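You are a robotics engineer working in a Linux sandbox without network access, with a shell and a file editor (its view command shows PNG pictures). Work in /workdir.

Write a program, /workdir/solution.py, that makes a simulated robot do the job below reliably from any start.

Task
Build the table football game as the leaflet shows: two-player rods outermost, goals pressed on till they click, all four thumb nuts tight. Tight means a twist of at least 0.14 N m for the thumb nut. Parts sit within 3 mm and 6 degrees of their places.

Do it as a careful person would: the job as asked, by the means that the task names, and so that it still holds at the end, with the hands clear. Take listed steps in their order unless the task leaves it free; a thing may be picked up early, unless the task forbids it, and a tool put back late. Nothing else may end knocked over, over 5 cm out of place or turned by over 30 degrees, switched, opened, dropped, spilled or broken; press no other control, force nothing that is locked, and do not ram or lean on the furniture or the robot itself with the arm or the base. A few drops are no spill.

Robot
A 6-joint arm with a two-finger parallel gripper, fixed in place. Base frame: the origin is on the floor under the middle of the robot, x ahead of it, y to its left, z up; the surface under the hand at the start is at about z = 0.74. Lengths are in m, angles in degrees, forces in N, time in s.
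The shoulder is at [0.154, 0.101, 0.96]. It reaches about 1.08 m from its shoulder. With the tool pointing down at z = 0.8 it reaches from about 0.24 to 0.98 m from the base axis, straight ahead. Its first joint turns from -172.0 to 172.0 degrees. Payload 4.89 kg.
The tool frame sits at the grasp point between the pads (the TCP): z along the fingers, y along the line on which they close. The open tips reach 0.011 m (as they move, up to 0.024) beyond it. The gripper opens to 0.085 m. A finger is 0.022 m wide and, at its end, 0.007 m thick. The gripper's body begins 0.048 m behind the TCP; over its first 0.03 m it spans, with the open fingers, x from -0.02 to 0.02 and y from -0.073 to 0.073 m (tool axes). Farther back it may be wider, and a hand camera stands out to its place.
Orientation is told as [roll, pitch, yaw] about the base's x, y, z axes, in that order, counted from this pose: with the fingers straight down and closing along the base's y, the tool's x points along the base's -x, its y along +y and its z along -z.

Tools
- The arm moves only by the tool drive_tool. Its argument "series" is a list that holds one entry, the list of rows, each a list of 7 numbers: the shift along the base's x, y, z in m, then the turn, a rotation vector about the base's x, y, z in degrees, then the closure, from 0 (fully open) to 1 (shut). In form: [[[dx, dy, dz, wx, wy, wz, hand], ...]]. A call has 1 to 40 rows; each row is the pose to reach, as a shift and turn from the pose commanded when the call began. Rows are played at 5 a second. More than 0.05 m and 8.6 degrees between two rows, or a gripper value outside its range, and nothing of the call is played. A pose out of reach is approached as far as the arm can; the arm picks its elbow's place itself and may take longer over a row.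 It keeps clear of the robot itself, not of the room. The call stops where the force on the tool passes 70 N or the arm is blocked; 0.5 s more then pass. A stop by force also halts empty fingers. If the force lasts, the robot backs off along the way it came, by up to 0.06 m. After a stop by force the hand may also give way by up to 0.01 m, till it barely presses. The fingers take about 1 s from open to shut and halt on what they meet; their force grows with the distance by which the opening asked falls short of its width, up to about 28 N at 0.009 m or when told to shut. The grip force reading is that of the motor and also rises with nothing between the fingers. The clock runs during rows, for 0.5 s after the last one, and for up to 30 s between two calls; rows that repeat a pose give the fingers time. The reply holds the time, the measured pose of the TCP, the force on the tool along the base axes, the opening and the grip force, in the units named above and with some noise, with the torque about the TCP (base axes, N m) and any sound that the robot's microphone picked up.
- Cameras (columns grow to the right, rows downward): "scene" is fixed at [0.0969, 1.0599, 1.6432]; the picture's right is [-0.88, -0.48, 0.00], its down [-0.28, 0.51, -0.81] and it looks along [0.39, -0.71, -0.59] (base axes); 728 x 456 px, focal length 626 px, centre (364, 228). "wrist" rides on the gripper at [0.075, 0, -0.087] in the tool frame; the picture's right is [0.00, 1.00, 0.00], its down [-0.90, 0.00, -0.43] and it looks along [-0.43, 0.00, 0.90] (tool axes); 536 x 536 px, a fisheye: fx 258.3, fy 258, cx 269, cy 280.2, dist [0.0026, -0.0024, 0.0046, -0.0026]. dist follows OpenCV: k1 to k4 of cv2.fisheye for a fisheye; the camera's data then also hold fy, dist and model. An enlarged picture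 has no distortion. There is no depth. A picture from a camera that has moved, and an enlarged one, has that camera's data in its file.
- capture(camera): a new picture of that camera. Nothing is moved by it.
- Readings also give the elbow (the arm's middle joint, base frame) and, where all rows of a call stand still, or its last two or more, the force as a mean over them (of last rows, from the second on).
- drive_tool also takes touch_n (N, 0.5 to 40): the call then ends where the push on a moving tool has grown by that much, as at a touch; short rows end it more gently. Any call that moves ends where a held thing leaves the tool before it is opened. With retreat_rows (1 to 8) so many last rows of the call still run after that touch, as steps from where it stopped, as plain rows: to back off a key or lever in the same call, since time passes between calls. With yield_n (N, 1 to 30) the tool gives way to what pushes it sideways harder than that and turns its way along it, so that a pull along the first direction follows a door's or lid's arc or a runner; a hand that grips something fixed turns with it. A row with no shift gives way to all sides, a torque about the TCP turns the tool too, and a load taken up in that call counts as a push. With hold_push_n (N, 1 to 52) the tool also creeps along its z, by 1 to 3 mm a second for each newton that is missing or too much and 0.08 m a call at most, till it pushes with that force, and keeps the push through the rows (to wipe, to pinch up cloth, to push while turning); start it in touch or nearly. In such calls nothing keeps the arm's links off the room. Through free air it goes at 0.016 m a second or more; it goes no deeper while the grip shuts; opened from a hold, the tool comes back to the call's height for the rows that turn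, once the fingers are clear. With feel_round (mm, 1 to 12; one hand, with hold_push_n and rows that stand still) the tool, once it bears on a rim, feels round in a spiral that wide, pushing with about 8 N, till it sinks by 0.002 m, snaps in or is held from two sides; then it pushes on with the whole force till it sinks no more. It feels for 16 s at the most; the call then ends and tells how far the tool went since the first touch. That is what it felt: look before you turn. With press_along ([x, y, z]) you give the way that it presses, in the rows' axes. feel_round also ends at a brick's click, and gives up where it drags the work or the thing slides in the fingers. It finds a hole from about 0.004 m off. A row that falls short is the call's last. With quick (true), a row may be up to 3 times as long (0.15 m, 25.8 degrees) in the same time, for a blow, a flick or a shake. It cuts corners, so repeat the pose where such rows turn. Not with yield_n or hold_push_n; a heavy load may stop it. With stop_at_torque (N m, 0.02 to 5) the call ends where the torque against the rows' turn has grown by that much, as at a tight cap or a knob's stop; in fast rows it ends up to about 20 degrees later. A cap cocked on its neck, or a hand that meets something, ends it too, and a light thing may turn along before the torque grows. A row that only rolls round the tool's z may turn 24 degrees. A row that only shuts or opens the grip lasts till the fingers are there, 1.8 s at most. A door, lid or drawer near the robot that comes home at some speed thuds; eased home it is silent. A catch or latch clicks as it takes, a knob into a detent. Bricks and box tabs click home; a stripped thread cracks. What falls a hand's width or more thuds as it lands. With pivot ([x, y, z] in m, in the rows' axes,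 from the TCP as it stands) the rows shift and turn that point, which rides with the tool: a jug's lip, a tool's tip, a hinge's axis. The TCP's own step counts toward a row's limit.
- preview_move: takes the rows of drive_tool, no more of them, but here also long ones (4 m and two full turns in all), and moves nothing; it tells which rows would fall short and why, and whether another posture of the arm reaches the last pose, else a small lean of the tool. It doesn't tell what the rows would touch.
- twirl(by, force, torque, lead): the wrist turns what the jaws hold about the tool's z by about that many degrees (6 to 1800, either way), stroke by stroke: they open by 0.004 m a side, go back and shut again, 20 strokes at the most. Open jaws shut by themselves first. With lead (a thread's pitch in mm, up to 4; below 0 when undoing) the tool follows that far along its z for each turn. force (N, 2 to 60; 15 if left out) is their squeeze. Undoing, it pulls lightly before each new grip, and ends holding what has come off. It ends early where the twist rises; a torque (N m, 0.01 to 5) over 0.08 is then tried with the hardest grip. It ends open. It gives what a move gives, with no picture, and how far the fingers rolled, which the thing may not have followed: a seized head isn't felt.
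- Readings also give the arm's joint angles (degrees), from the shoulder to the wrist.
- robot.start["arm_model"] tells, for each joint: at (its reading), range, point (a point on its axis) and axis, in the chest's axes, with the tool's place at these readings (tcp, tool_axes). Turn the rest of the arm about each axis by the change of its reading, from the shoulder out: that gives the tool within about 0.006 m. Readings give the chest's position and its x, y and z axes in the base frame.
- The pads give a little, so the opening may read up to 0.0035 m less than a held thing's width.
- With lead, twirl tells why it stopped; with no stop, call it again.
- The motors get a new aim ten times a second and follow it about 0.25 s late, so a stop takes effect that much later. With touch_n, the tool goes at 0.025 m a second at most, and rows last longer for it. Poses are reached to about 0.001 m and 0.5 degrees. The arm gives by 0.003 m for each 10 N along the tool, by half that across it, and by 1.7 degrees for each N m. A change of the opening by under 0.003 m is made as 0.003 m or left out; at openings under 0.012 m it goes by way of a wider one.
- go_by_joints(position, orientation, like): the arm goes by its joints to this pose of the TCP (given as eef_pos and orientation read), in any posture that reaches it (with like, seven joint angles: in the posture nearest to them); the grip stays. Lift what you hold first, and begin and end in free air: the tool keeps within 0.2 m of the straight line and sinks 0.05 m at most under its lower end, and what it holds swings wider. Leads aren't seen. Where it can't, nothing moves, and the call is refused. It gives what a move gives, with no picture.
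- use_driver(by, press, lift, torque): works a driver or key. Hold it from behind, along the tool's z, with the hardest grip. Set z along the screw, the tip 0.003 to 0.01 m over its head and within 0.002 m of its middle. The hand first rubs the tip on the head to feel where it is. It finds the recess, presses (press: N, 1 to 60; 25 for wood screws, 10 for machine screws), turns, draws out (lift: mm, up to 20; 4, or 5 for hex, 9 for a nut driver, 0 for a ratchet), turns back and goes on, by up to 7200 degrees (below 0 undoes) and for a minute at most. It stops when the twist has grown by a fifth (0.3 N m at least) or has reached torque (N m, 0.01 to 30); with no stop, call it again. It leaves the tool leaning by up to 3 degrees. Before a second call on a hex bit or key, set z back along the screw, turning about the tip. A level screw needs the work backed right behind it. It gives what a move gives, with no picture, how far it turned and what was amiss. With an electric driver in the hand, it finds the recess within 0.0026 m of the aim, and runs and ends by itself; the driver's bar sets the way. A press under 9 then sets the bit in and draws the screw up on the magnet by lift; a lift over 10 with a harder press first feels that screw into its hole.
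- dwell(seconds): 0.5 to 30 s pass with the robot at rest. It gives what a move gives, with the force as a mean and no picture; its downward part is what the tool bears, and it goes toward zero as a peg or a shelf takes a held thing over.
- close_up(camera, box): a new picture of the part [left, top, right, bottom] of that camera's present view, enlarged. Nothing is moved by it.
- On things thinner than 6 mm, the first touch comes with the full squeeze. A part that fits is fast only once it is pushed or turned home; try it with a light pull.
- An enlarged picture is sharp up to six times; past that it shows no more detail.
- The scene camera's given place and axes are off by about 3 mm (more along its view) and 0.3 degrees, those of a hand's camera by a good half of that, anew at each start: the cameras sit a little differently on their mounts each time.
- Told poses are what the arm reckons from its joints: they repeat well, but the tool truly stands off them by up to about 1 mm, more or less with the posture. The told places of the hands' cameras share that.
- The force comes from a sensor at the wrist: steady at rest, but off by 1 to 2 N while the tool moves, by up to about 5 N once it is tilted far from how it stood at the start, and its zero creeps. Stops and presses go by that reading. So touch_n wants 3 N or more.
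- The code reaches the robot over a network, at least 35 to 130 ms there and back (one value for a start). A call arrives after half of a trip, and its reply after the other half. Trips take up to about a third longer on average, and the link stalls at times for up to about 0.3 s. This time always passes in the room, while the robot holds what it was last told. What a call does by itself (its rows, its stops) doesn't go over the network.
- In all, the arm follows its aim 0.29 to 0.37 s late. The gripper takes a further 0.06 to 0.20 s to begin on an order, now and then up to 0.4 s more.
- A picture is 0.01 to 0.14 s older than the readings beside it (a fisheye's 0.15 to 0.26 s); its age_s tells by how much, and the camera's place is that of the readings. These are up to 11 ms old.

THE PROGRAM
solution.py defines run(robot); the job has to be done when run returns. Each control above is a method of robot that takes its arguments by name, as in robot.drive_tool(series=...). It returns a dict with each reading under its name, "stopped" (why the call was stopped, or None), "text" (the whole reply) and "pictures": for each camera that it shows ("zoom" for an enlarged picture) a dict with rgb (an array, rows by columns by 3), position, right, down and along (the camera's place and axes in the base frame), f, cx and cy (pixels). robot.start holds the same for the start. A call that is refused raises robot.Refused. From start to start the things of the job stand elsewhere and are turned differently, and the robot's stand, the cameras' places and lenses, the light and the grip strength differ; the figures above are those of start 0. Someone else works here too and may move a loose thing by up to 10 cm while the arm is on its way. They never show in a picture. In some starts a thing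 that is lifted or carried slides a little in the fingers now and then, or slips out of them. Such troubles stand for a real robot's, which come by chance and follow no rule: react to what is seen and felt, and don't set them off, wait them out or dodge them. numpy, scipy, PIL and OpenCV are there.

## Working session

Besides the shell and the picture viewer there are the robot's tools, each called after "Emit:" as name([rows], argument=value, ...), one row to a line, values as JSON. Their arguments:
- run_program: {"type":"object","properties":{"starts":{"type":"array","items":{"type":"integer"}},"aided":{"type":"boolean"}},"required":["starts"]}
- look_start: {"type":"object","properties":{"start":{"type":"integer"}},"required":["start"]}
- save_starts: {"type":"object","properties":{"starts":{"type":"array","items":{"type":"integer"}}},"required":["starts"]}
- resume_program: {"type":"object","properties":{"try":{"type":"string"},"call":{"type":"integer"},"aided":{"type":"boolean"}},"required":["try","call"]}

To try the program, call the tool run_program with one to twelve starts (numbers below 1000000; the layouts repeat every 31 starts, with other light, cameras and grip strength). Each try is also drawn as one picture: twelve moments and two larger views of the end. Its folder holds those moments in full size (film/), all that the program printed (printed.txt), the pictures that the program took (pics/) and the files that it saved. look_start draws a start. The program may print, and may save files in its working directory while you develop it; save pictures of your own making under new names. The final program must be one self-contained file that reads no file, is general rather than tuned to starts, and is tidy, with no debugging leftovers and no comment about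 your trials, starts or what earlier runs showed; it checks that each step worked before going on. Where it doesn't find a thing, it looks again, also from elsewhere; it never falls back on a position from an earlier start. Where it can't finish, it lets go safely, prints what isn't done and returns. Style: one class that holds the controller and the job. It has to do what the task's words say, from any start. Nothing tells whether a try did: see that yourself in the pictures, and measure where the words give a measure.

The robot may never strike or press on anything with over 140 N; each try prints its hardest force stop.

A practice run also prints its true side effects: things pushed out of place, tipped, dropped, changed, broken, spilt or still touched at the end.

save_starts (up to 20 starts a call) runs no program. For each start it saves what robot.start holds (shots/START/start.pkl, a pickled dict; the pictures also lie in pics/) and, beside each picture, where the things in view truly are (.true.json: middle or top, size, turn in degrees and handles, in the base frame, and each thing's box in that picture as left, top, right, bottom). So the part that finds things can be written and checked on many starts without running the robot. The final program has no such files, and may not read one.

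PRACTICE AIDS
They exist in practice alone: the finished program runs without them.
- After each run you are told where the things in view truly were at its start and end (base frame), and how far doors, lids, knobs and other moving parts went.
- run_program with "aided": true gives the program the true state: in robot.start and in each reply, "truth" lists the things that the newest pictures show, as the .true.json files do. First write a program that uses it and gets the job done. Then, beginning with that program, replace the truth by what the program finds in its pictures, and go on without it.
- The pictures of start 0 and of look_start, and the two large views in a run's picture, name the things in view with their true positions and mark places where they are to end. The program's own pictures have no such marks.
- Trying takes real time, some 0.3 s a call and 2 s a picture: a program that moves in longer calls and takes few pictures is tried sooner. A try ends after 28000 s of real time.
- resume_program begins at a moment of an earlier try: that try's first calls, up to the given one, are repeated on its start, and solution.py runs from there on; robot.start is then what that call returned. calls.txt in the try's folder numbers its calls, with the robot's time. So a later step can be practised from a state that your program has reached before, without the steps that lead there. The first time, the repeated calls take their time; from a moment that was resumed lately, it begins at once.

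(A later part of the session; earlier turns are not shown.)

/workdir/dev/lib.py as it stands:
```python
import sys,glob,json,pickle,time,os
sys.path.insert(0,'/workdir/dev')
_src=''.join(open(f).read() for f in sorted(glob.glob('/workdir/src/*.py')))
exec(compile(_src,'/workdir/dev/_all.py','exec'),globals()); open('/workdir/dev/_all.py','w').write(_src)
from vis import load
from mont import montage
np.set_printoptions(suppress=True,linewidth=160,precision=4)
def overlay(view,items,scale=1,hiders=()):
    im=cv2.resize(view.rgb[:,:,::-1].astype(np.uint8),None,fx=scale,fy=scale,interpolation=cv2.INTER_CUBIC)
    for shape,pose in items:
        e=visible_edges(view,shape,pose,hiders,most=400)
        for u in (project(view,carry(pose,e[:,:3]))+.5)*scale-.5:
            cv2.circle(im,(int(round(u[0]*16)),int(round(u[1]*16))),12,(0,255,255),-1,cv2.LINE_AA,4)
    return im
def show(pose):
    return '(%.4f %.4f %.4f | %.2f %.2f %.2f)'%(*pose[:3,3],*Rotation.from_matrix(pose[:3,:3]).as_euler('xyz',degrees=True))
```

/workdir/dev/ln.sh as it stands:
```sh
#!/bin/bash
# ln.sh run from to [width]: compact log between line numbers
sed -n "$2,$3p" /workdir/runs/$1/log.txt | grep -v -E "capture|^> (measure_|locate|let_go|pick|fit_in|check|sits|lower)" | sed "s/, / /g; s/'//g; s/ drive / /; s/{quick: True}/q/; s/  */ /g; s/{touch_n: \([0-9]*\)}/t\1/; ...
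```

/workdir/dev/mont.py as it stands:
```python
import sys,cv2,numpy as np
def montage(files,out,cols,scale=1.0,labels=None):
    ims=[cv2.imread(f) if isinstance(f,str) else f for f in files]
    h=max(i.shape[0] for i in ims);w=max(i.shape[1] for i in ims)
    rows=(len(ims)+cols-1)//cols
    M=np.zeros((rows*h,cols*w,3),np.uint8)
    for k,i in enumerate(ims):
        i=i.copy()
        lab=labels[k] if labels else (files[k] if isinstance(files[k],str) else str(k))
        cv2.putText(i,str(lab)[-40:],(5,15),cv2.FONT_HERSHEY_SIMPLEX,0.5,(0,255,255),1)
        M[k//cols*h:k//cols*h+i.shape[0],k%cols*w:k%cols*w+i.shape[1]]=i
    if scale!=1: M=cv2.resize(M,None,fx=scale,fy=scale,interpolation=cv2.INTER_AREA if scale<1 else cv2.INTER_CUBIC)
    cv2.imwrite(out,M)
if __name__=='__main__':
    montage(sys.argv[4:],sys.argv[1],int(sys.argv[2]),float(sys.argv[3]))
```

```bash
cd /workdir && dev/ln.sh 018_start12 303 385 170; python - <<'E'
import cv2,numpy as np
ims=[cv2.imread(f'/workdir/runs/018_start6/v0{n}.jpg')[330:800,170:700] for n in (33,34,37)]
cv2.imwrite('/workdir/dev/m.png',np.hstack(ims))
E
```

```text
#160 15 q [747.1 589.8 849.4] [0.0 -10.0 106.1] F [0.38 0.55 0.37] T [-0.02 0.01 0.0] w84.2 
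 view 29
 found (743.3 605.1 739.8 | 0.03 0.18 106.47) share 0.88 n 315
#162 15 t7 [743.0 604.3 768.1] [0.0 -10.0 106.7] F [0.2 0.6 0.3] T [-0.1 0.03 0.0] w84.2 
 view 30
 preclose (743.2 605.0 740.3 | 0.07 0.18 106.51) share 0.84 n 288
#164 2 [743.4 604.0 768.4] [-0.1 -10.0 106.7] F [0.3 0.43 0.3] T [-0.08 0.03 0.02] w66.0 g33 
#165 26 q [662.0 -234.7 863.6] [0.1 -10.0 89.8] F [0.32 0.26 -0.43] T [-0.07 -0.01 0.03] w66.0 g34 
 view 31
 held (3.6 -0.1 27.8 | -179.84 -10.31 -179.80) share 0.83 n 232 slid -0.3 -0.1 -0.6 | -0.2 0.3 0.2
 board (663.8 -59.3 760.3 | 0.00 0.03 -90.24) share 1.00 n 122
#167 22 t7 [663.3 -234.8 796.1] [-0.2 -10.3 89.9] F [0.17 0.43 -0.19] T [-0.02 0.0 0.01] w66.0 g34 
#168 4 [663.2 -234.7 793.8] [-0.2 -10.3 89.9] F [0.41 0.23 0.13] T [-0.05 0.07 0.02] w66.0 g33 
#169 4 [663.3 -234.6 793.5] [-0.3 -10.4 89.9] F [-0.34 1.49 4.47] T [-0.04 0.0 0.02] w66.0 g33 
> wiggle 
#170 18 [662.9 -234.7 791.4] [-0.3 -10.3 90.1] F [0.29 1.31 -0.35] T [-0.05 0.01 0.0] w66.0 g33 
#171 4 [662.9 -234.4 789.8] [-0.3 -10.3 90.1] F [0.14 0.74 1.17] T [-0.05 0.03 0.0] w66.0 g34 
#172 4 [663.0 -234.4 789.7] [-0.4 -10.3 90.0] F [-0.34 1.37 4.81] T [-0.06 0.03 -0.02] w66.0 g33 
 bears at 1.5
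> press_home 
#173 10 {hold_push_n: 16} [663.3 -234.2 789.4] [-0.4 -10.1 90.1] F [-2.52 0.37 15.08] T [-0.1 0.13 0.04] w66.0 g34 
#174 10 {hold_push_n: 24} [663.3 -234.6 787.9] [-0.3 -10.1 90.1] F [-4.1 0.49 22.88] T [-0.09 0.29 -0.05] w66.0 g33 
#175 10 {hold_push_n: 32} [663.6 -234.5 783.6] [-0.3 -10.0 90.1] F [-4.96 -0.93 29.69] T [0.03 0.32 0.04] w66.0 g34 
#176 10 {hold_push_n: 40} [663.6 -234.4 783.2] [-0.1 -9.8 90.0] F [-6.5 -1.75 39.09] T [0.0 1.03 -0.04] w66.0 g34 
TROUBLE it does not click
> recover
#177 6 [663.1 -230.5 795.1] [-0.4 -10.3 90.1] F [0.6 -0.1 -0.4] T [-0.03 0.06 0.01] w66.0 g33 
> do_step blue goal
#178 10 q [662.9 -230.3 857.2] [-0.2 -10.6 90.0] F [0.29 0.44 -0.35] T [-0.07 0.03 0.01] w66.0 g33 
 view 32
TROUBLE it has slid in the fingers
 held (2.9 -0.3 23.0 | -179.87 -10.11 -179.70) share 0.92 n 217 slid -0.7 -0.2 -4.8 | 0.0 -0.2 0.1
> recover
#180 6 [663.4 -230.7 887.1] [-0.2 -10.6 90.0] F [0.1 0.1 -0.6] T [0.01 -0.01 -0.02] w66.0 g33 
> do_step blue goal
#181 7 q [663.3 -233.5 857.6] [-0.1 -9.9 90.0] F [0.4 0.12 -0.26] T [-0.06 -0.02 0.01] w66.0 g33 
 view 33
 held (2.6 -0.1 23.1 | -179.94 -9.94 -179.70) share 0.80 n 218 slid -0.3 0.2 0.1 | 0.1 -0.2 -0.0
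 board (663.7 -57.6 759.9 | -0.00 0.03 -90.24) share 1.00 n 104
#183 22 t7 [662.9 -232.7 791.1] [-0.1 -9.9 90.0] F [0.07 0.19 -0.1] T [-0.04 0.0 0.02] w66.0 g33 
#184 4 [663.1 -232.6 789.2] [-0.1 -9.9 90.0] F [0.21 -0.02 0.01] T [-0.01 0.02 0.02] w66.0 g33 
#185 4 [662.9 -232.6 786.6] [-0.1 -9.9 90.0] F [0.19 0.08 -0.09] T [0.0 -0.03 0.01] w66.0 g33 
#186 4 [662.9 -232.6 784.6] [-0.1 -9.9 90.0] F [0.06 0.27 0.28] T [-0.07 -0.01 0.03] w66.0 g33 
#187 4 [663.1 -232.8 784.4] [-0.2 -9.8 90.0] F [-0.58 0.81 5.04] T [-0.04 -0.01 0.01] w66.0 g33 
 bears at 1.5
> press_home 
#188 10 {hold_push_n: 16} [663.3 -232.6 784.2] [-0.2 -9.7 90.0] F [-2.82 -0.13 15.16] T [-0.05 0.08 0.04] w66.0 g33 
#189 10 {hold_push_n: 24} [663.6 -232.2 782.8] [-0.1 -9.4 90.0] F [-3.05 -0.21 22.18] T [-0.12 1.34 0.19] w66.0 g34 
#190 10 {hold_push_n: 32} [663.8 -232.3 782.6] [-0.1 -9.1 89.9] F [-5.08 0.23 31.24] T [-0.36 -0.86 -0.03] w66.0 g34 
#191 10 {hold_push_n: 40} [663.8 -232.3 782.5] [-0.1 -8.8 89.9] F [-5.15 0.11 39.42] T [-0.42 -0.1 0.08] w66.0 g33 
TROUBLE it does not click
> recover
#192 6 [662.8 -229.3 795.0] [-0.1 -9.9 90.0] F [0.2 0.0 -0.2] T [-0.03 0.01 -0.02] w66.0 g33 
> do_step blue goal
> set_aside
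#193 15 q [749.8 -358.5 772.7] [-0.3 -10.1 90.6] F [0.22 0.09 -0.35] T [-0.04 -0.02 0.0] w66.0 g33 
#194 24 t4 [749.8 -358.2 763.7] [-0.3 -10.1 90.6] F [0.1 0.5 1.2] T [-0.08 -0.02 -0.01] w66.0 g33 STOP 9
#195 2 [749.8 -358.2 763.7] [-0.3 -10.1 90.6] F [-0.02 0.23 0.8] T [-0.04 0.0 0.01] w75.9 
#196 6 [749.4 -370.5 832.7] [-0.3 -10.1 90.6] F [0.4 0.3 0.1] T [-0.04 0.05 0.0] w75.9 
> do_step blue goal
#197 7 q [750.0 -359.1 854.2] [-0.2 0.0 89.9] F [0.49 -0.15 -0.13] T [0.02 0.09 -0.01] w84.2 
 view 34
 found (750.0 -356.9 740.0 | -0.06 -0.09 -89.99) share 0.81 n 315
#199 15 t7 [750.3 -356.6 768.6] [0.3 0.3 89.9] F [0.4 0.4 0.2] T [-0.04 0.07 0.02] w84.2 
```

View /workdir/dev/m.png

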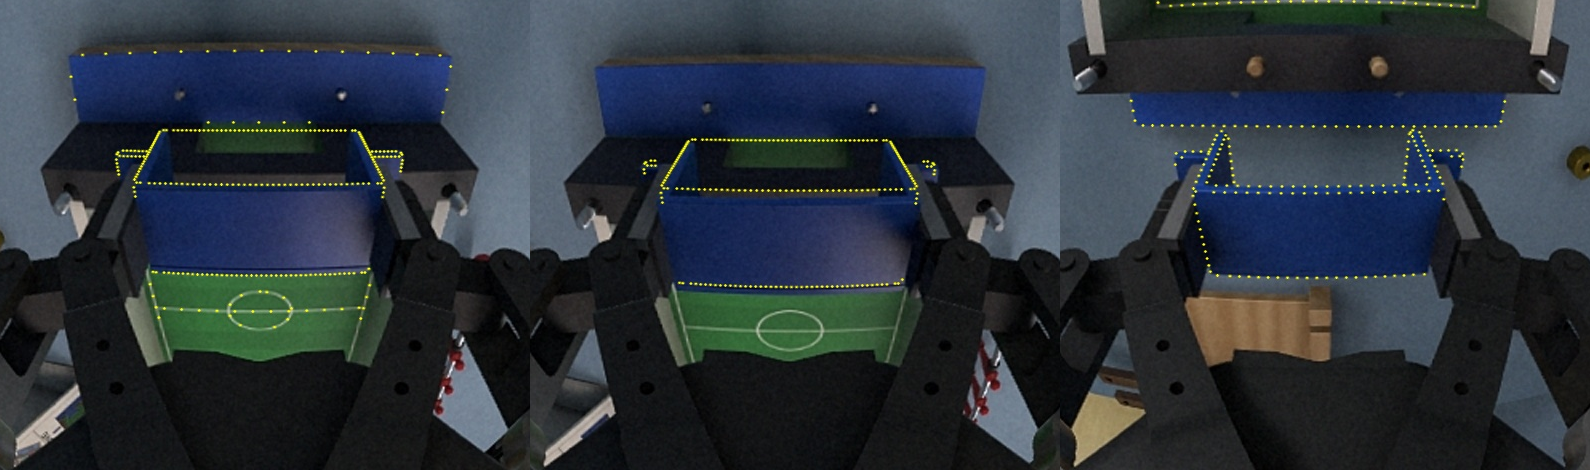

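```bash
cd /workdir && cat dev/rv.py dev/flip.py; python - <<'E'
import cv2,numpy as np
ims=[cv2.imread(f'/workdir/runs/{r}/v0{n}.jpg')[200:700,170:700] for r,n in (('018_start6',31),('018_start6',35),('018_start12',29))]
cv2.imwrite('/workdir/dev/m.png',np.hstack(ims))
E
```

```text
"""Views and events of a finished run."""
from lib import *
import re,hook
def events(run):
    d='/workdir/runs/%s/'%run; st=sorted(glob.glob(d+'state*.pkl'),key=lambda f:int(re.findall(r'\d+',f)[-1]))
    corr=pickle.load(open(st[0],'rb'))['correction'] if st else np.eye(4)
    pics=sorted(f for f in glob.glob(d+'pics/*_wrist.png') if not os.path.basename(f).startswith('000'))
    out=[]; step=''; tool=None; n=0; state=None
    for l in open(d+'log.txt'):
        m=re.match(r'#\d+ t[\d.]+ .*?\[([-\d., ]+)\] \[([-\d., ]+)\] F.* w([\d.]+)',l)
        if m: tool=shift(*np.array(eval(m[1]))*MM)@turn('xyz',*eval(m[2]))@DOWN; w=float(m[3])*MM
        if l.startswith('> do_step'): step=l[10:].strip()
        if l.startswith('SAVED'): state=d+'state%s.pkl'%l.split()[1]
        if l.startswith('  view'): n=int(l.split()[1])
        m=re.match(r'\s+(found|NOTFOUND|preclose|held|off|board|SEARCHED) \(([-\d. ]+)\|([-\d. ]+)\)',l)
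        if m and n:
            p=shift(*np.array(m[2].split(),float)*MM)@turn('xyz',*np.array(m[3].split(),float))
            out.append(Record(kind=m[1],pose=p,step=step,n=n,tool=tool,w=w,state=state,pic=pics[n-1] if n<=len(pics) else None,corr=corr,line=l.strip(),run=run))
    return out
def view_at(e):
    j=json.load(open(e.pic[:-4]+'.json')); j['rgb']=cv2.imread(e.pic)[:,:,::-1]
    v=view_of(j,e.corr); v.hiders=[(TableFootball.hand(e.w,False),e.tool)]; return v
class Dummy:
    start={'eef_pos':[.4,0,1],'orientation':[0,0,0],'force':[0,0,0],'ft_torque':[0,0,0],'width':.085}
_g=[None]
def game(state):
    if _g[0] is None: _g[0]=TableFootball(Dummy())
    hook.restore(globals(),_g[0],state); return _g[0]
def rng(s): return range(s) if isinstance(s,int) else s
from rv import *
K=kit()
for run in sorted(os.path.basename(r) for r in glob.glob('/workdir/runs/01[57]_*')):
    s=''; last=''
    for e in events(run):
        if e.step in K and K[e.step].shape.twin and e.kind in('found','held','off','preclose') and e.pic:
            g=game(e.state); sh=K[e.step].shape
            if e.step=='end wall' and e.kind!='off': continue
            if e.kind=='off':
                seats=[g.pitch.pose@t.seat for t in g.steps if t.name==e.step]; p=min(seats,key=lambda q:np.linalg.norm(q[:3,3]-e.tool[:3,3]))
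            else: p=e.tool@e.pose if e.kind=='held' else e.pose
            v=view_at(e); m=shift(*sh.middle); tw=p@m@turn('z',180)@inverse(m)
            known=[(t.shape,t.pose) for t in g.things if t.name!=e.step]
            r=[edge_support(v,sh,fit_resting(v,sh,q,known,3*MM)[0],known) for q in (p,tw)]
            l=[likeness(v,sh,q,known) for q in (p,tw)]
            if e.step!=last: s+=' |'+e.step[:1]+e.step.split()[1][:1]; last=e.step
            s+=' %s%.0f/%.0f'%(e.kind[0],r[0]-r[1],(l[0]-l[1])*(len(sh.edges)+len(sh.rounds)))
    print(run,s)
print({k:len(K[k].shape.edges)+len(K[k].shape.rounds) for k in K if K[k].shape.twin})
```

View /workdir/dev/m.png

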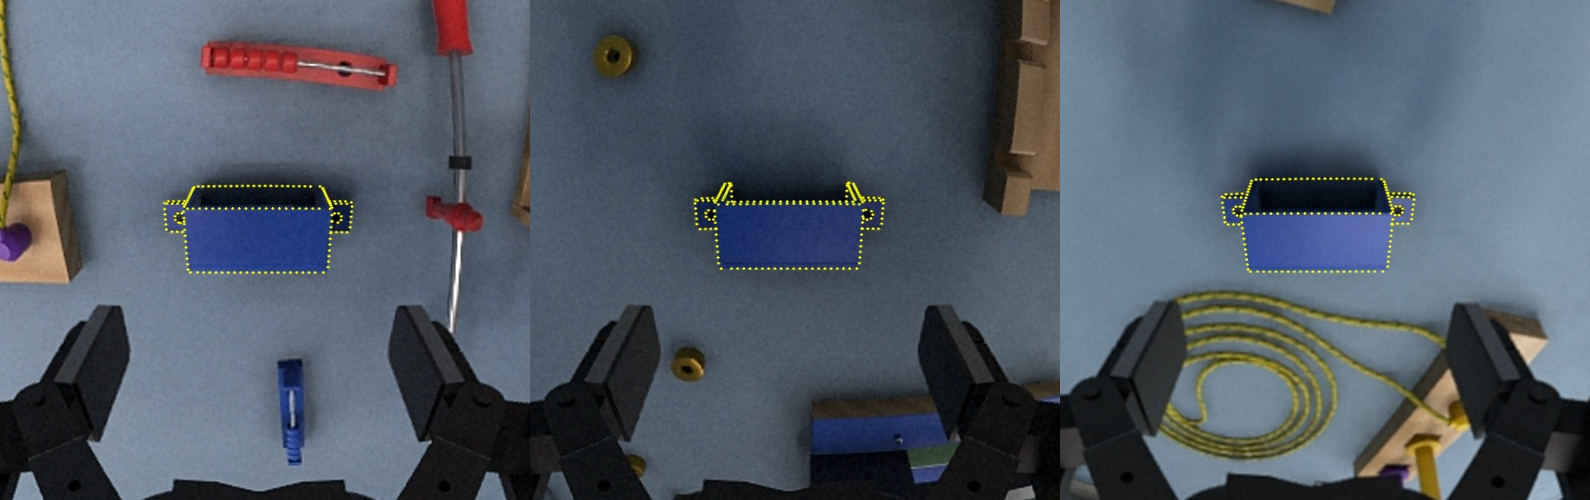

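```bash
cd /workdir/dev && cat lib.py | head -20; sed -i "s/01\[57\]_\*/01[78]_*/" flip.py && python flip.py 2>&1 | cut -c1-330
```

```text
import sys,glob,json,pickle,time,os
sys.path.insert(0,'/workdir/dev')
_src=''.join(open(f).read() for f in sorted(glob.glob('/workdir/src/*.py')))
exec(compile(_src,'/workdir/dev/_all.py','exec'),globals()); open('/workdir/dev/_all.py','w').write(_src)
from vis import load
from mont import montage
np.set_printoptions(suppress=True,linewidth=160,precision=4)
def overlay(view,items,scale=1,hiders=()):
    im=cv2.resize(view.rgb[:,:,::-1].astype(np.uint8),None,fx=scale,fy=scale,interpolation=cv2.INTER_CUBIC)
    for shape,pose in items:
        e=visible_edges(view,shape,pose,hiders,most=400)
        for u in (project(view,carry(pose,e[:,:3]))+.5)*scale-.5:
            cv2.circle(im,(int(round(u[0]*16)),int(round(u[1]*16))),12,(0,255,255),-1,cv2.LINE_AA,4)
    return im
def show(pose):
    return '(%.4f %.4f %.4f | %.2f %.2f %.2f)'%(*pose[:3,3],*Rotation.from_matrix(pose[:3,:3]).as_euler('xyz',degrees=True))
017_start11  |ew o123/2 o75/-4 |rg f121/27 p87/97 h66/-12 |bg f-22/96 p106/128 h54/192
017_start3  |ew o130/-2 o33/-4 |rg f6/99 p62/132 h120/156 |bg f99/8 p134/111 h63/32 |rs f111/-4 p93/-4 h104/0 o59/0 |bs f74/0 p119/2 h116/-0 o100/1
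017_start4  |ew o74/2 o98/6 |rg f-16/94 p76/124 h-18/142 |bg f-48/85 p79/92 h33/181 |rs f126/0 p139/0 h87/3 o91/-1 |bs f84/2 p128/4 h108/0 o84/-0
017_start5  |ew o60/16 o105/-0 |rg f120/85 p104/113 h54/15 |bg f129/19 p84/101 h132/43
017_start6  |ew o72/-2 o117/12 |rg f-32/96 p99/134 h54/182 |bg f60/1 f63/4 f72/-0 f73/2 f76/2 f40/1 f89/56 f41/1 f39/-3 f38/1 f78/55 f40/2 f65/0 f62/4
017_start7  |ew o114/9 o-62/-1
017_start8  |ew o73/7 o63/4 |rg f31/105 p128/130 h41/188 |bg f86/51 p136/100 h60/27 |rs f90/0 p78/4 h128/-1 o124/0 |bs f115/2 p83/-1 h104/1 h107/-0 o103/-0
017_start9  |ew o106/1 o44/3 |rg f128/18 p131/112 h57/-14 |bg f-41/93 p71/33 h102/190
018_start10  |ew o109/-2 o120/-4 |rg f122/74 p116/99 f118/68 p104/97 f112/61 p104/109 f126/66 p112/97 f116/54 p109/111 f120/60 p105/99 f117/55 p109/104 f121/76 p108/101 f109/63 p106/107 f125/72 p106/96 f118/72 p96/90 f124/57 p102/103
018_start11  |ew o112/3 o0/0 |rg f52/-0 p3/-5 h0/0 |bg f49/-0 p66/-30 h0/0 |rs f0/0 f0/0 f0/0 f0/0 f0/0 p0/0 h-9/-7 o0/0 |bs f0/0 p-3/-2 h-4/0 o0/0
018_start12  |ew o70/4 o102/10 |rg f15/97 p121/128 h-9/153 |bg f23/102 p-43/112 h-174/-118 h-122/-102 h-173/-100 f-54/82 p74/97 h108/172 |rs f99/0 p91/1 h98/-0 o98/0 |bs f95/0 p124/0 h98/0 o96/0
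018_start13  |ew o62/0 o120/6 |rg f100/44 p131/97 h76/-20 |bg f-4/93 p82/134 h23/177 |rs f114/4 p133/10 h90/0 o112/-1 |bs f128/0 p107/-11 h97/-2 o132/0
018_start5  |ew o70/7 o126/5 |rg f121/81 p80/115 h70/18 |bg f131/15 p84/104 h129/33 |rs f126/0 p111/4 h72/1 o103/-1 |bs f125/-2 p83/1 h103/0 o80/1
018_start6  |ew o79/-4 o109/14 |rg f122/34 p132/100 h54/32 |bg f-0/0 p0/-2 f21/24 p-89/72 h-44/-65 h-13/-70 f-19/97 p81/97 h104/194
018_start7  |ew o111/9 o69/7 |rg f-31/100 p88/134 h156/148 |bg f121/6 p124/95 h89/17
018_start9  |ew o93/1 o47/2 |rg f126/41 p126/103 h85/-4 |bg f-37/95 p87/47 h90/188
{'red goal': 782, 'red score bar': 527, 'blue goal': 782, 'blue score bar': 527, 'end wall': 1256}
```

```bash
cd /workdir/dev && sed "s/if e.step=='end wall' and e.kind!='off': continue/if e.step!='end wall': continue/" flip.py > flip2.py && python flip2.py 2>&1 | cut -c1-200; ls ../runs/018_start11/pics | head -30 | tr '\n' ' '; ls ../runs/018_start11/pics | wc -l
```

```text
017_start11  |ew f113/1 p103/3 h105/11 o123/2 f97/3 p22/2 h29/-1 o75/-4 f-157/1 p-95/-2
017_start3  |ew f91/5 p97/4 h97/12 o130/-2 f67/2 p59/1 h56/2 o33/-4 f90/1 p95/5 f113/0 f153/8 p42/-0
017_start4  |ew f74/3 p65/4 h95/3 o74/2 f108/10 p89/-0 h95/8 o98/6
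017_start5  |ew f61/1 p63/3 h101/6 o60/16 f130/3 p97/2 h98/3 o105/-0 f-182/-1 p-179/1
017_start6  |ew f117/5 p89/6 h101/10 o72/-2 f101/2 p100/8 h104/3 o117/12
017_start7  |ew f109/-1 p95/1 h102/2 o114/9 f62/-5 f2/0 p-85/3 h-61/-3 o-62/-1
017_start8  |ew f100/-4 p90/-3 f207/7 f88/6 p88/-7 h95/5 o73/7 f112/3 p92/3 h103/11 o63/4
017_start9  |ew f128/4 p98/2 h102/3 o106/1 f43/-1 p40/0 h35/0 o44/3
018_start10  |ew f126/7 p81/2 h91/2 o109/-2 f66/-6 p68/2 h100/5 o120/-4
018_start11  |ew f118/2 p101/-1 h107/10 o112/3 f100/-2 p29/-0 h29/2 o0/0 f97/-1 p163/-2
018_start12  |ew f106/-2 p62/-3 h70/-1 o70/4 f118/1 p91/-1 h99/9 o102/10
018_start13  |ew f118/1 p91/1 h99/9 o62/0 f126/4 p100/5 h102/4 o120/6
018_start5  |ew f53/0 p71/2 h100/5 o70/7 f134/4 p99/2 h104/0 o126/5 f-183/-1 p-169/1
018_start6  |ew f117/3 p85/5 h100/9 o79/-4 f104/-0 p100/5 h102/1 o109/14
018_start7  |ew f115/4 p99/3 h102/2 o111/9 f50/-3 f14/-1 p134/-5 h86/8 o69/7
018_start9  |ew f118/5 p100/2 h102/1 o93/1 f44/1 p40/-0 h27/2 o47/2
{'red goal': 782, 'red score bar': 527, 'blue goal': 782, 'blue score bar': 527, 'end wall': 1256}
000_scene.json 000_scene.png 000_wrist.json 000_wrist.png 002_wrist.json 002_wrist.png 005_wrist.json 005_wrist.png 007_wrist.json 007_wrist.png 010_wrist.json 010_wrist.png 012_wrist.json 012_wrist.png 015_wrist.json 015_wrist.png 017_wrist.json 017_wrist.png 020_wrist.json 020_wrist.png 022_wrist.json 022_wrist.png 025_wrist.json 025_wrist.png 027_wrist.json 027_wrist.png 033_wrist.json 033_wrist.png 064_wrist.json 064_wrist.png 664
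```

```bash
cd /workdir && dev/ln.sh 018_start11 975 1050 150; grep -n "ball" runs/018_start11/log.txt | head -8
```

```text
#497 2 [800.0 -210.5 844.5] [0.3 -0.1 -30.1] F [0.27 -1.61 1.07] T [0.23 -0.01 0.02] w30.1 
#498 6 [799.4 -210.5 914.2] [0.3 -0.1 -30.1] F [0.1 -1.5 -0.3] T [0.21 0.01 -0.01] w30.1 
 view 94
 board (712.8 -211.6 760.0 | -0.00 0.02 -90.04) share 0.79 n 277
 off (0.5 0.9 -0.8 | -0.00 0.00 -0.00) share 0.87 n 38 True
SAVED 499 cpu 82
> do_step ball
#500 14 q [914.0 248.3 899.4] [0.1 -0.1 4.6] F [0.46 -1.2 0.36] T [0.17 0.07 0.01] w30.1 
 view 95
 NOTFOUND (1065.7 301.1 740.1 | 0.00 0.00 2.50) share 0.00 n 0
> search_for 
#502 8 q [894.2 242.6 960.0] [0.1 -0.1 4.7] F [0.22 -1.31 0.34] T [0.14 0.04 0.01] w30.1 
 view 96
#504 11 q [848.8 414.2 884.9] [0.1 -0.1 16.1] F [0.4 -1.49 0.26] T [0.24 0.01 0.03] w30.1 
 view 97
 NOTFOUND (916.7 458.3 740.1 | 0.00 0.00 2.50) share 0.58 n 36
#506 16 q [857.0 272.0 1039.9] [-0.1 0.0 104.5] F [0.19 -1.37 0.11] T [0.18 0.03 0.03] w30.1 
 view 98
#508 13 q [873.3 225.5 1040.0] [0.0 0.1 -52.3] F [-0.3 -1.1 0.5] T [0.14 -0.04 0.01] w30.1 
#509 7 q [877.6 213.1 1040.0] [0.0 0.0 -95.2] F [0.31 -1.26 0.16] T [0.19 0.05 0.02] w30.1 
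 view 99
#511 12 q [733.2 473.7 1040.3] [-0.1 0.2 68.5] F [0.3 -1.9 0.6] T [0.26 0.03 0.01] w30.1 
#512 10 q [687.8 574.6 1010.2] [0.0 0.3 127.9] F [0.27 -1.05 0.03] T [0.14 -0.01 0.01] w30.1 
 view 100
#514 12 q [708.2 258.2 1010.2] [-0.1 0.0 106.6] F [0.58 -1.25 0.28] T [0.19 0.08 0.03] w30.1 
 view 101
#516 12 q [727.3 -61.2 1010.2] [0.2 -0.1 79.4] F [0.22 -1.31 0.28] T [0.19 0.03 -0.01] w30.1 
 view 102
#518 12 q [742.1 -366.5 1009.6] [-0.1 0.2 56.7] F [0.57 -1.47 -0.41] T [0.2 0.08 0.03] w30.1 
 view 103
#520 15 q [933.9 -116.0 899.9] [0.0 -0.2 -19.0] F [0.89 -1.62 0.07] T [0.2 0.1 0.02] w30.1 
 view 104
 NOTFOUND (960.0 -109.4 740.1 | -0.00 -0.00 -5.00) share 0.68 n 28
#522 17 q [684.0 -590.8 1009.7] [0.0 0.2 42.3] F [0.13 -1.65 0.41] T [0.22 0.06 0.0] w30.1 
 view 105
#524 14 q [462.2 -718.3 1010.3] [0.1 0.0 -72.3] F [0.61 -1.44 0.09] T [0.19 0.08 0.0] w30.1 
 view 106
#526 11 q [471.6 -433.5 1010.1] [0.0 -0.3 -57.7] F [0.17 -1.51 0.14] T [0.2 -0.01 0.04] w30.1 
 view 107
#528 12 q [485.9 -117.7 1010.1] [0.1 -0.1 -26.3] F [0.18 -1.16 0.04] T [0.26 -0.01 0.01] w30.1 
 view 108
#530 12 q [487.5 232.1 1010.4] [-0.1 0.0 17.5] F [0.61 -1.49 0.03] T [0.24 0.05 0.01] w30.1 
 view 109
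#532 12 q [479.7 577.0 1010.2] [-0.3 0.0 42.7] F [0.6 -1.6 0.01] T [0.24 0.1 0.01] w30.1 
 view 110
#534 19 q [913.8 250.6 884.9] [0.1 0.2 4.5] F [0.99 -1.64 -0.02] T [0.25 0.13 0.02] w30.1 
 view 111
 NOTFOUND (1055.8 300.2 740.1 | 0.00 -0.00 3.70) share 0.64 n 28
TROUBLE the ball is not to be seen
> recover
51:   ball (915.6 458.0 740.0 | 0.00 -0.00 0.00)
52:   ball (1065.7 301.1 740.1 | 0.00 0.00 2.50)
946:> do_step ball
947:> pick ball 
951:> locate ball 
956:> locate ball 
982:> sits ball  
985:> do_step ball
```

```bash
cd /workdir && dev/ln.sh 018_start11 28 60 120;  dev/ln.sh 018_start11 944 962 150; python - <<'E'
import cv2,numpy as np
ims=[cv2.imread(f'/workdir/runs/018_start11/v0{n}.jpg')[0:700,30:830] for n in (95,97)]
cv2.imwrite('/workdir/dev/m.png',np.hstack(ims))
E
```

```text
 view 9
 correction (0.5 0.6 -4.3 | -0.07 -0.05 -0.03) back 1.0876975686283468
 board (712.8 -211.3 759.9 | -0.07 -0.02 -90.00)
 leaflet (900.7 91.1 739.8 | 0.00 0.01 1.13)
 rod rack (737.0 122.4 741.9 | 0.05 -0.09 99.49)
 wall rack (622.5 -651.8 739.9 | -0.03 -0.06 168.79)
 tray (833.2 308.5 739.0 | -0.02 0.10 0.01)
 peg board (648.5 607.0 739.9 | -0.01 0.00 -0.09)
 red goal (608.3 306.0 739.6 | -0.03 0.02 -88.09)
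 red three-player rod (520.2 162.5 778.2 | 0.07 -1.60 -2.90)
 red two-player rod (740.2 95.8 791.6 | -0.39 -0.61 -80.29)
 red score bar (649.0 442.9 739.7 | -0.03 -0.10 -87.21)
 blue goal (726.5 304.9 740.4 | 0.01 -0.07 155.98)
 blue three-player rod (724.2 193.5 791.4 | -0.47 -0.16 -80.17)
 blue two-player rod (732.8 147.3 791.0 | -0.93 -0.06 -80.81)
 blue score bar (554.3 366.2 740.0 | 0.03 -0.04 111.91)
 end wall (636.5 -488.7 740.2 | -0.02 0.27 90.52)
 end wall (936.0 -515.2 740.1 | 0.02 0.06 110.02)
 side wall (637.9 -576.6 747.7 | 0.39 0.05 168.79)
 side wall (627.5 -631.6 747.0 | 0.19 -0.03 168.78)
 top rail (616.5 -684.1 764.4 | -0.19 -0.00 168.78)
 top rail (606.0 -737.2 764.6 | -0.18 0.03 168.83)
 ball (915.6 458.0 740.0 | 0.00 -0.00 0.00)
 ball (1065.7 301.1 740.1 | 0.00 0.00 2.50)
 thumb nut (900.0 -307.0 740.1 | -0.00 -0.07 -0.00)
 thumb nut (895.2 -348.6 740.0 | -0.00 -0.06 -3.80)
 thumb nut (977.3 -309.3 740.0 | 0.00 -0.05 -5.00)
 thumb nut (1023.0 -330.4 740.0 | -0.01 -0.03 0.00)
SAVED 18 cpu 27
> do_step end wall
#19 16 q [636.4 -487.9 876.0] [-0.2 0.1 0.7] F [0.08 -0.12 0.51] T [-0.01 0.01 0.02] w40.0 
 off (0.1 -0.5 -2.4 | -0.13 0.87 0.04) share 0.91 n 342 True
SAVED 484 cpu 80
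> do_step ball
#485 21 q [897.9 427.5 849.4] [0.1 -20.2 60.0] F [0.27 -2.4 0.31] T [0.35 0.04 0.09] w38.0 
 view 90
 found (769.0 407.2 740.0 | 0.00 0.00 0.00) share 0.75 n 36
#487 9 q [769.1 407.1 853.7] [-0.1 0.1 59.9] F [0.14 -1.65 0.1] T [0.16 0.11 0.01] w38.0 
 view 91
 found (768.7 406.9 739.8 | 0.00 0.00 0.00) share 0.70 n 40
#489 15 t7 [769.2 407.5 767.1] [-0.1 0.1 59.9] F [0.3 -1.3 0.6] T [0.17 0.04 0.03] w38.0 
 view 92
 preclose (769.1 407.3 740.0 | 0.00 -0.00 -0.00) share 0.89 n 36
#491 2 [769.2 407.4 767.2] [-0.1 0.1 59.9] F [0.25 -1.2 0.86] T [0.17 0.0 0.03] w19.6 g31 
```

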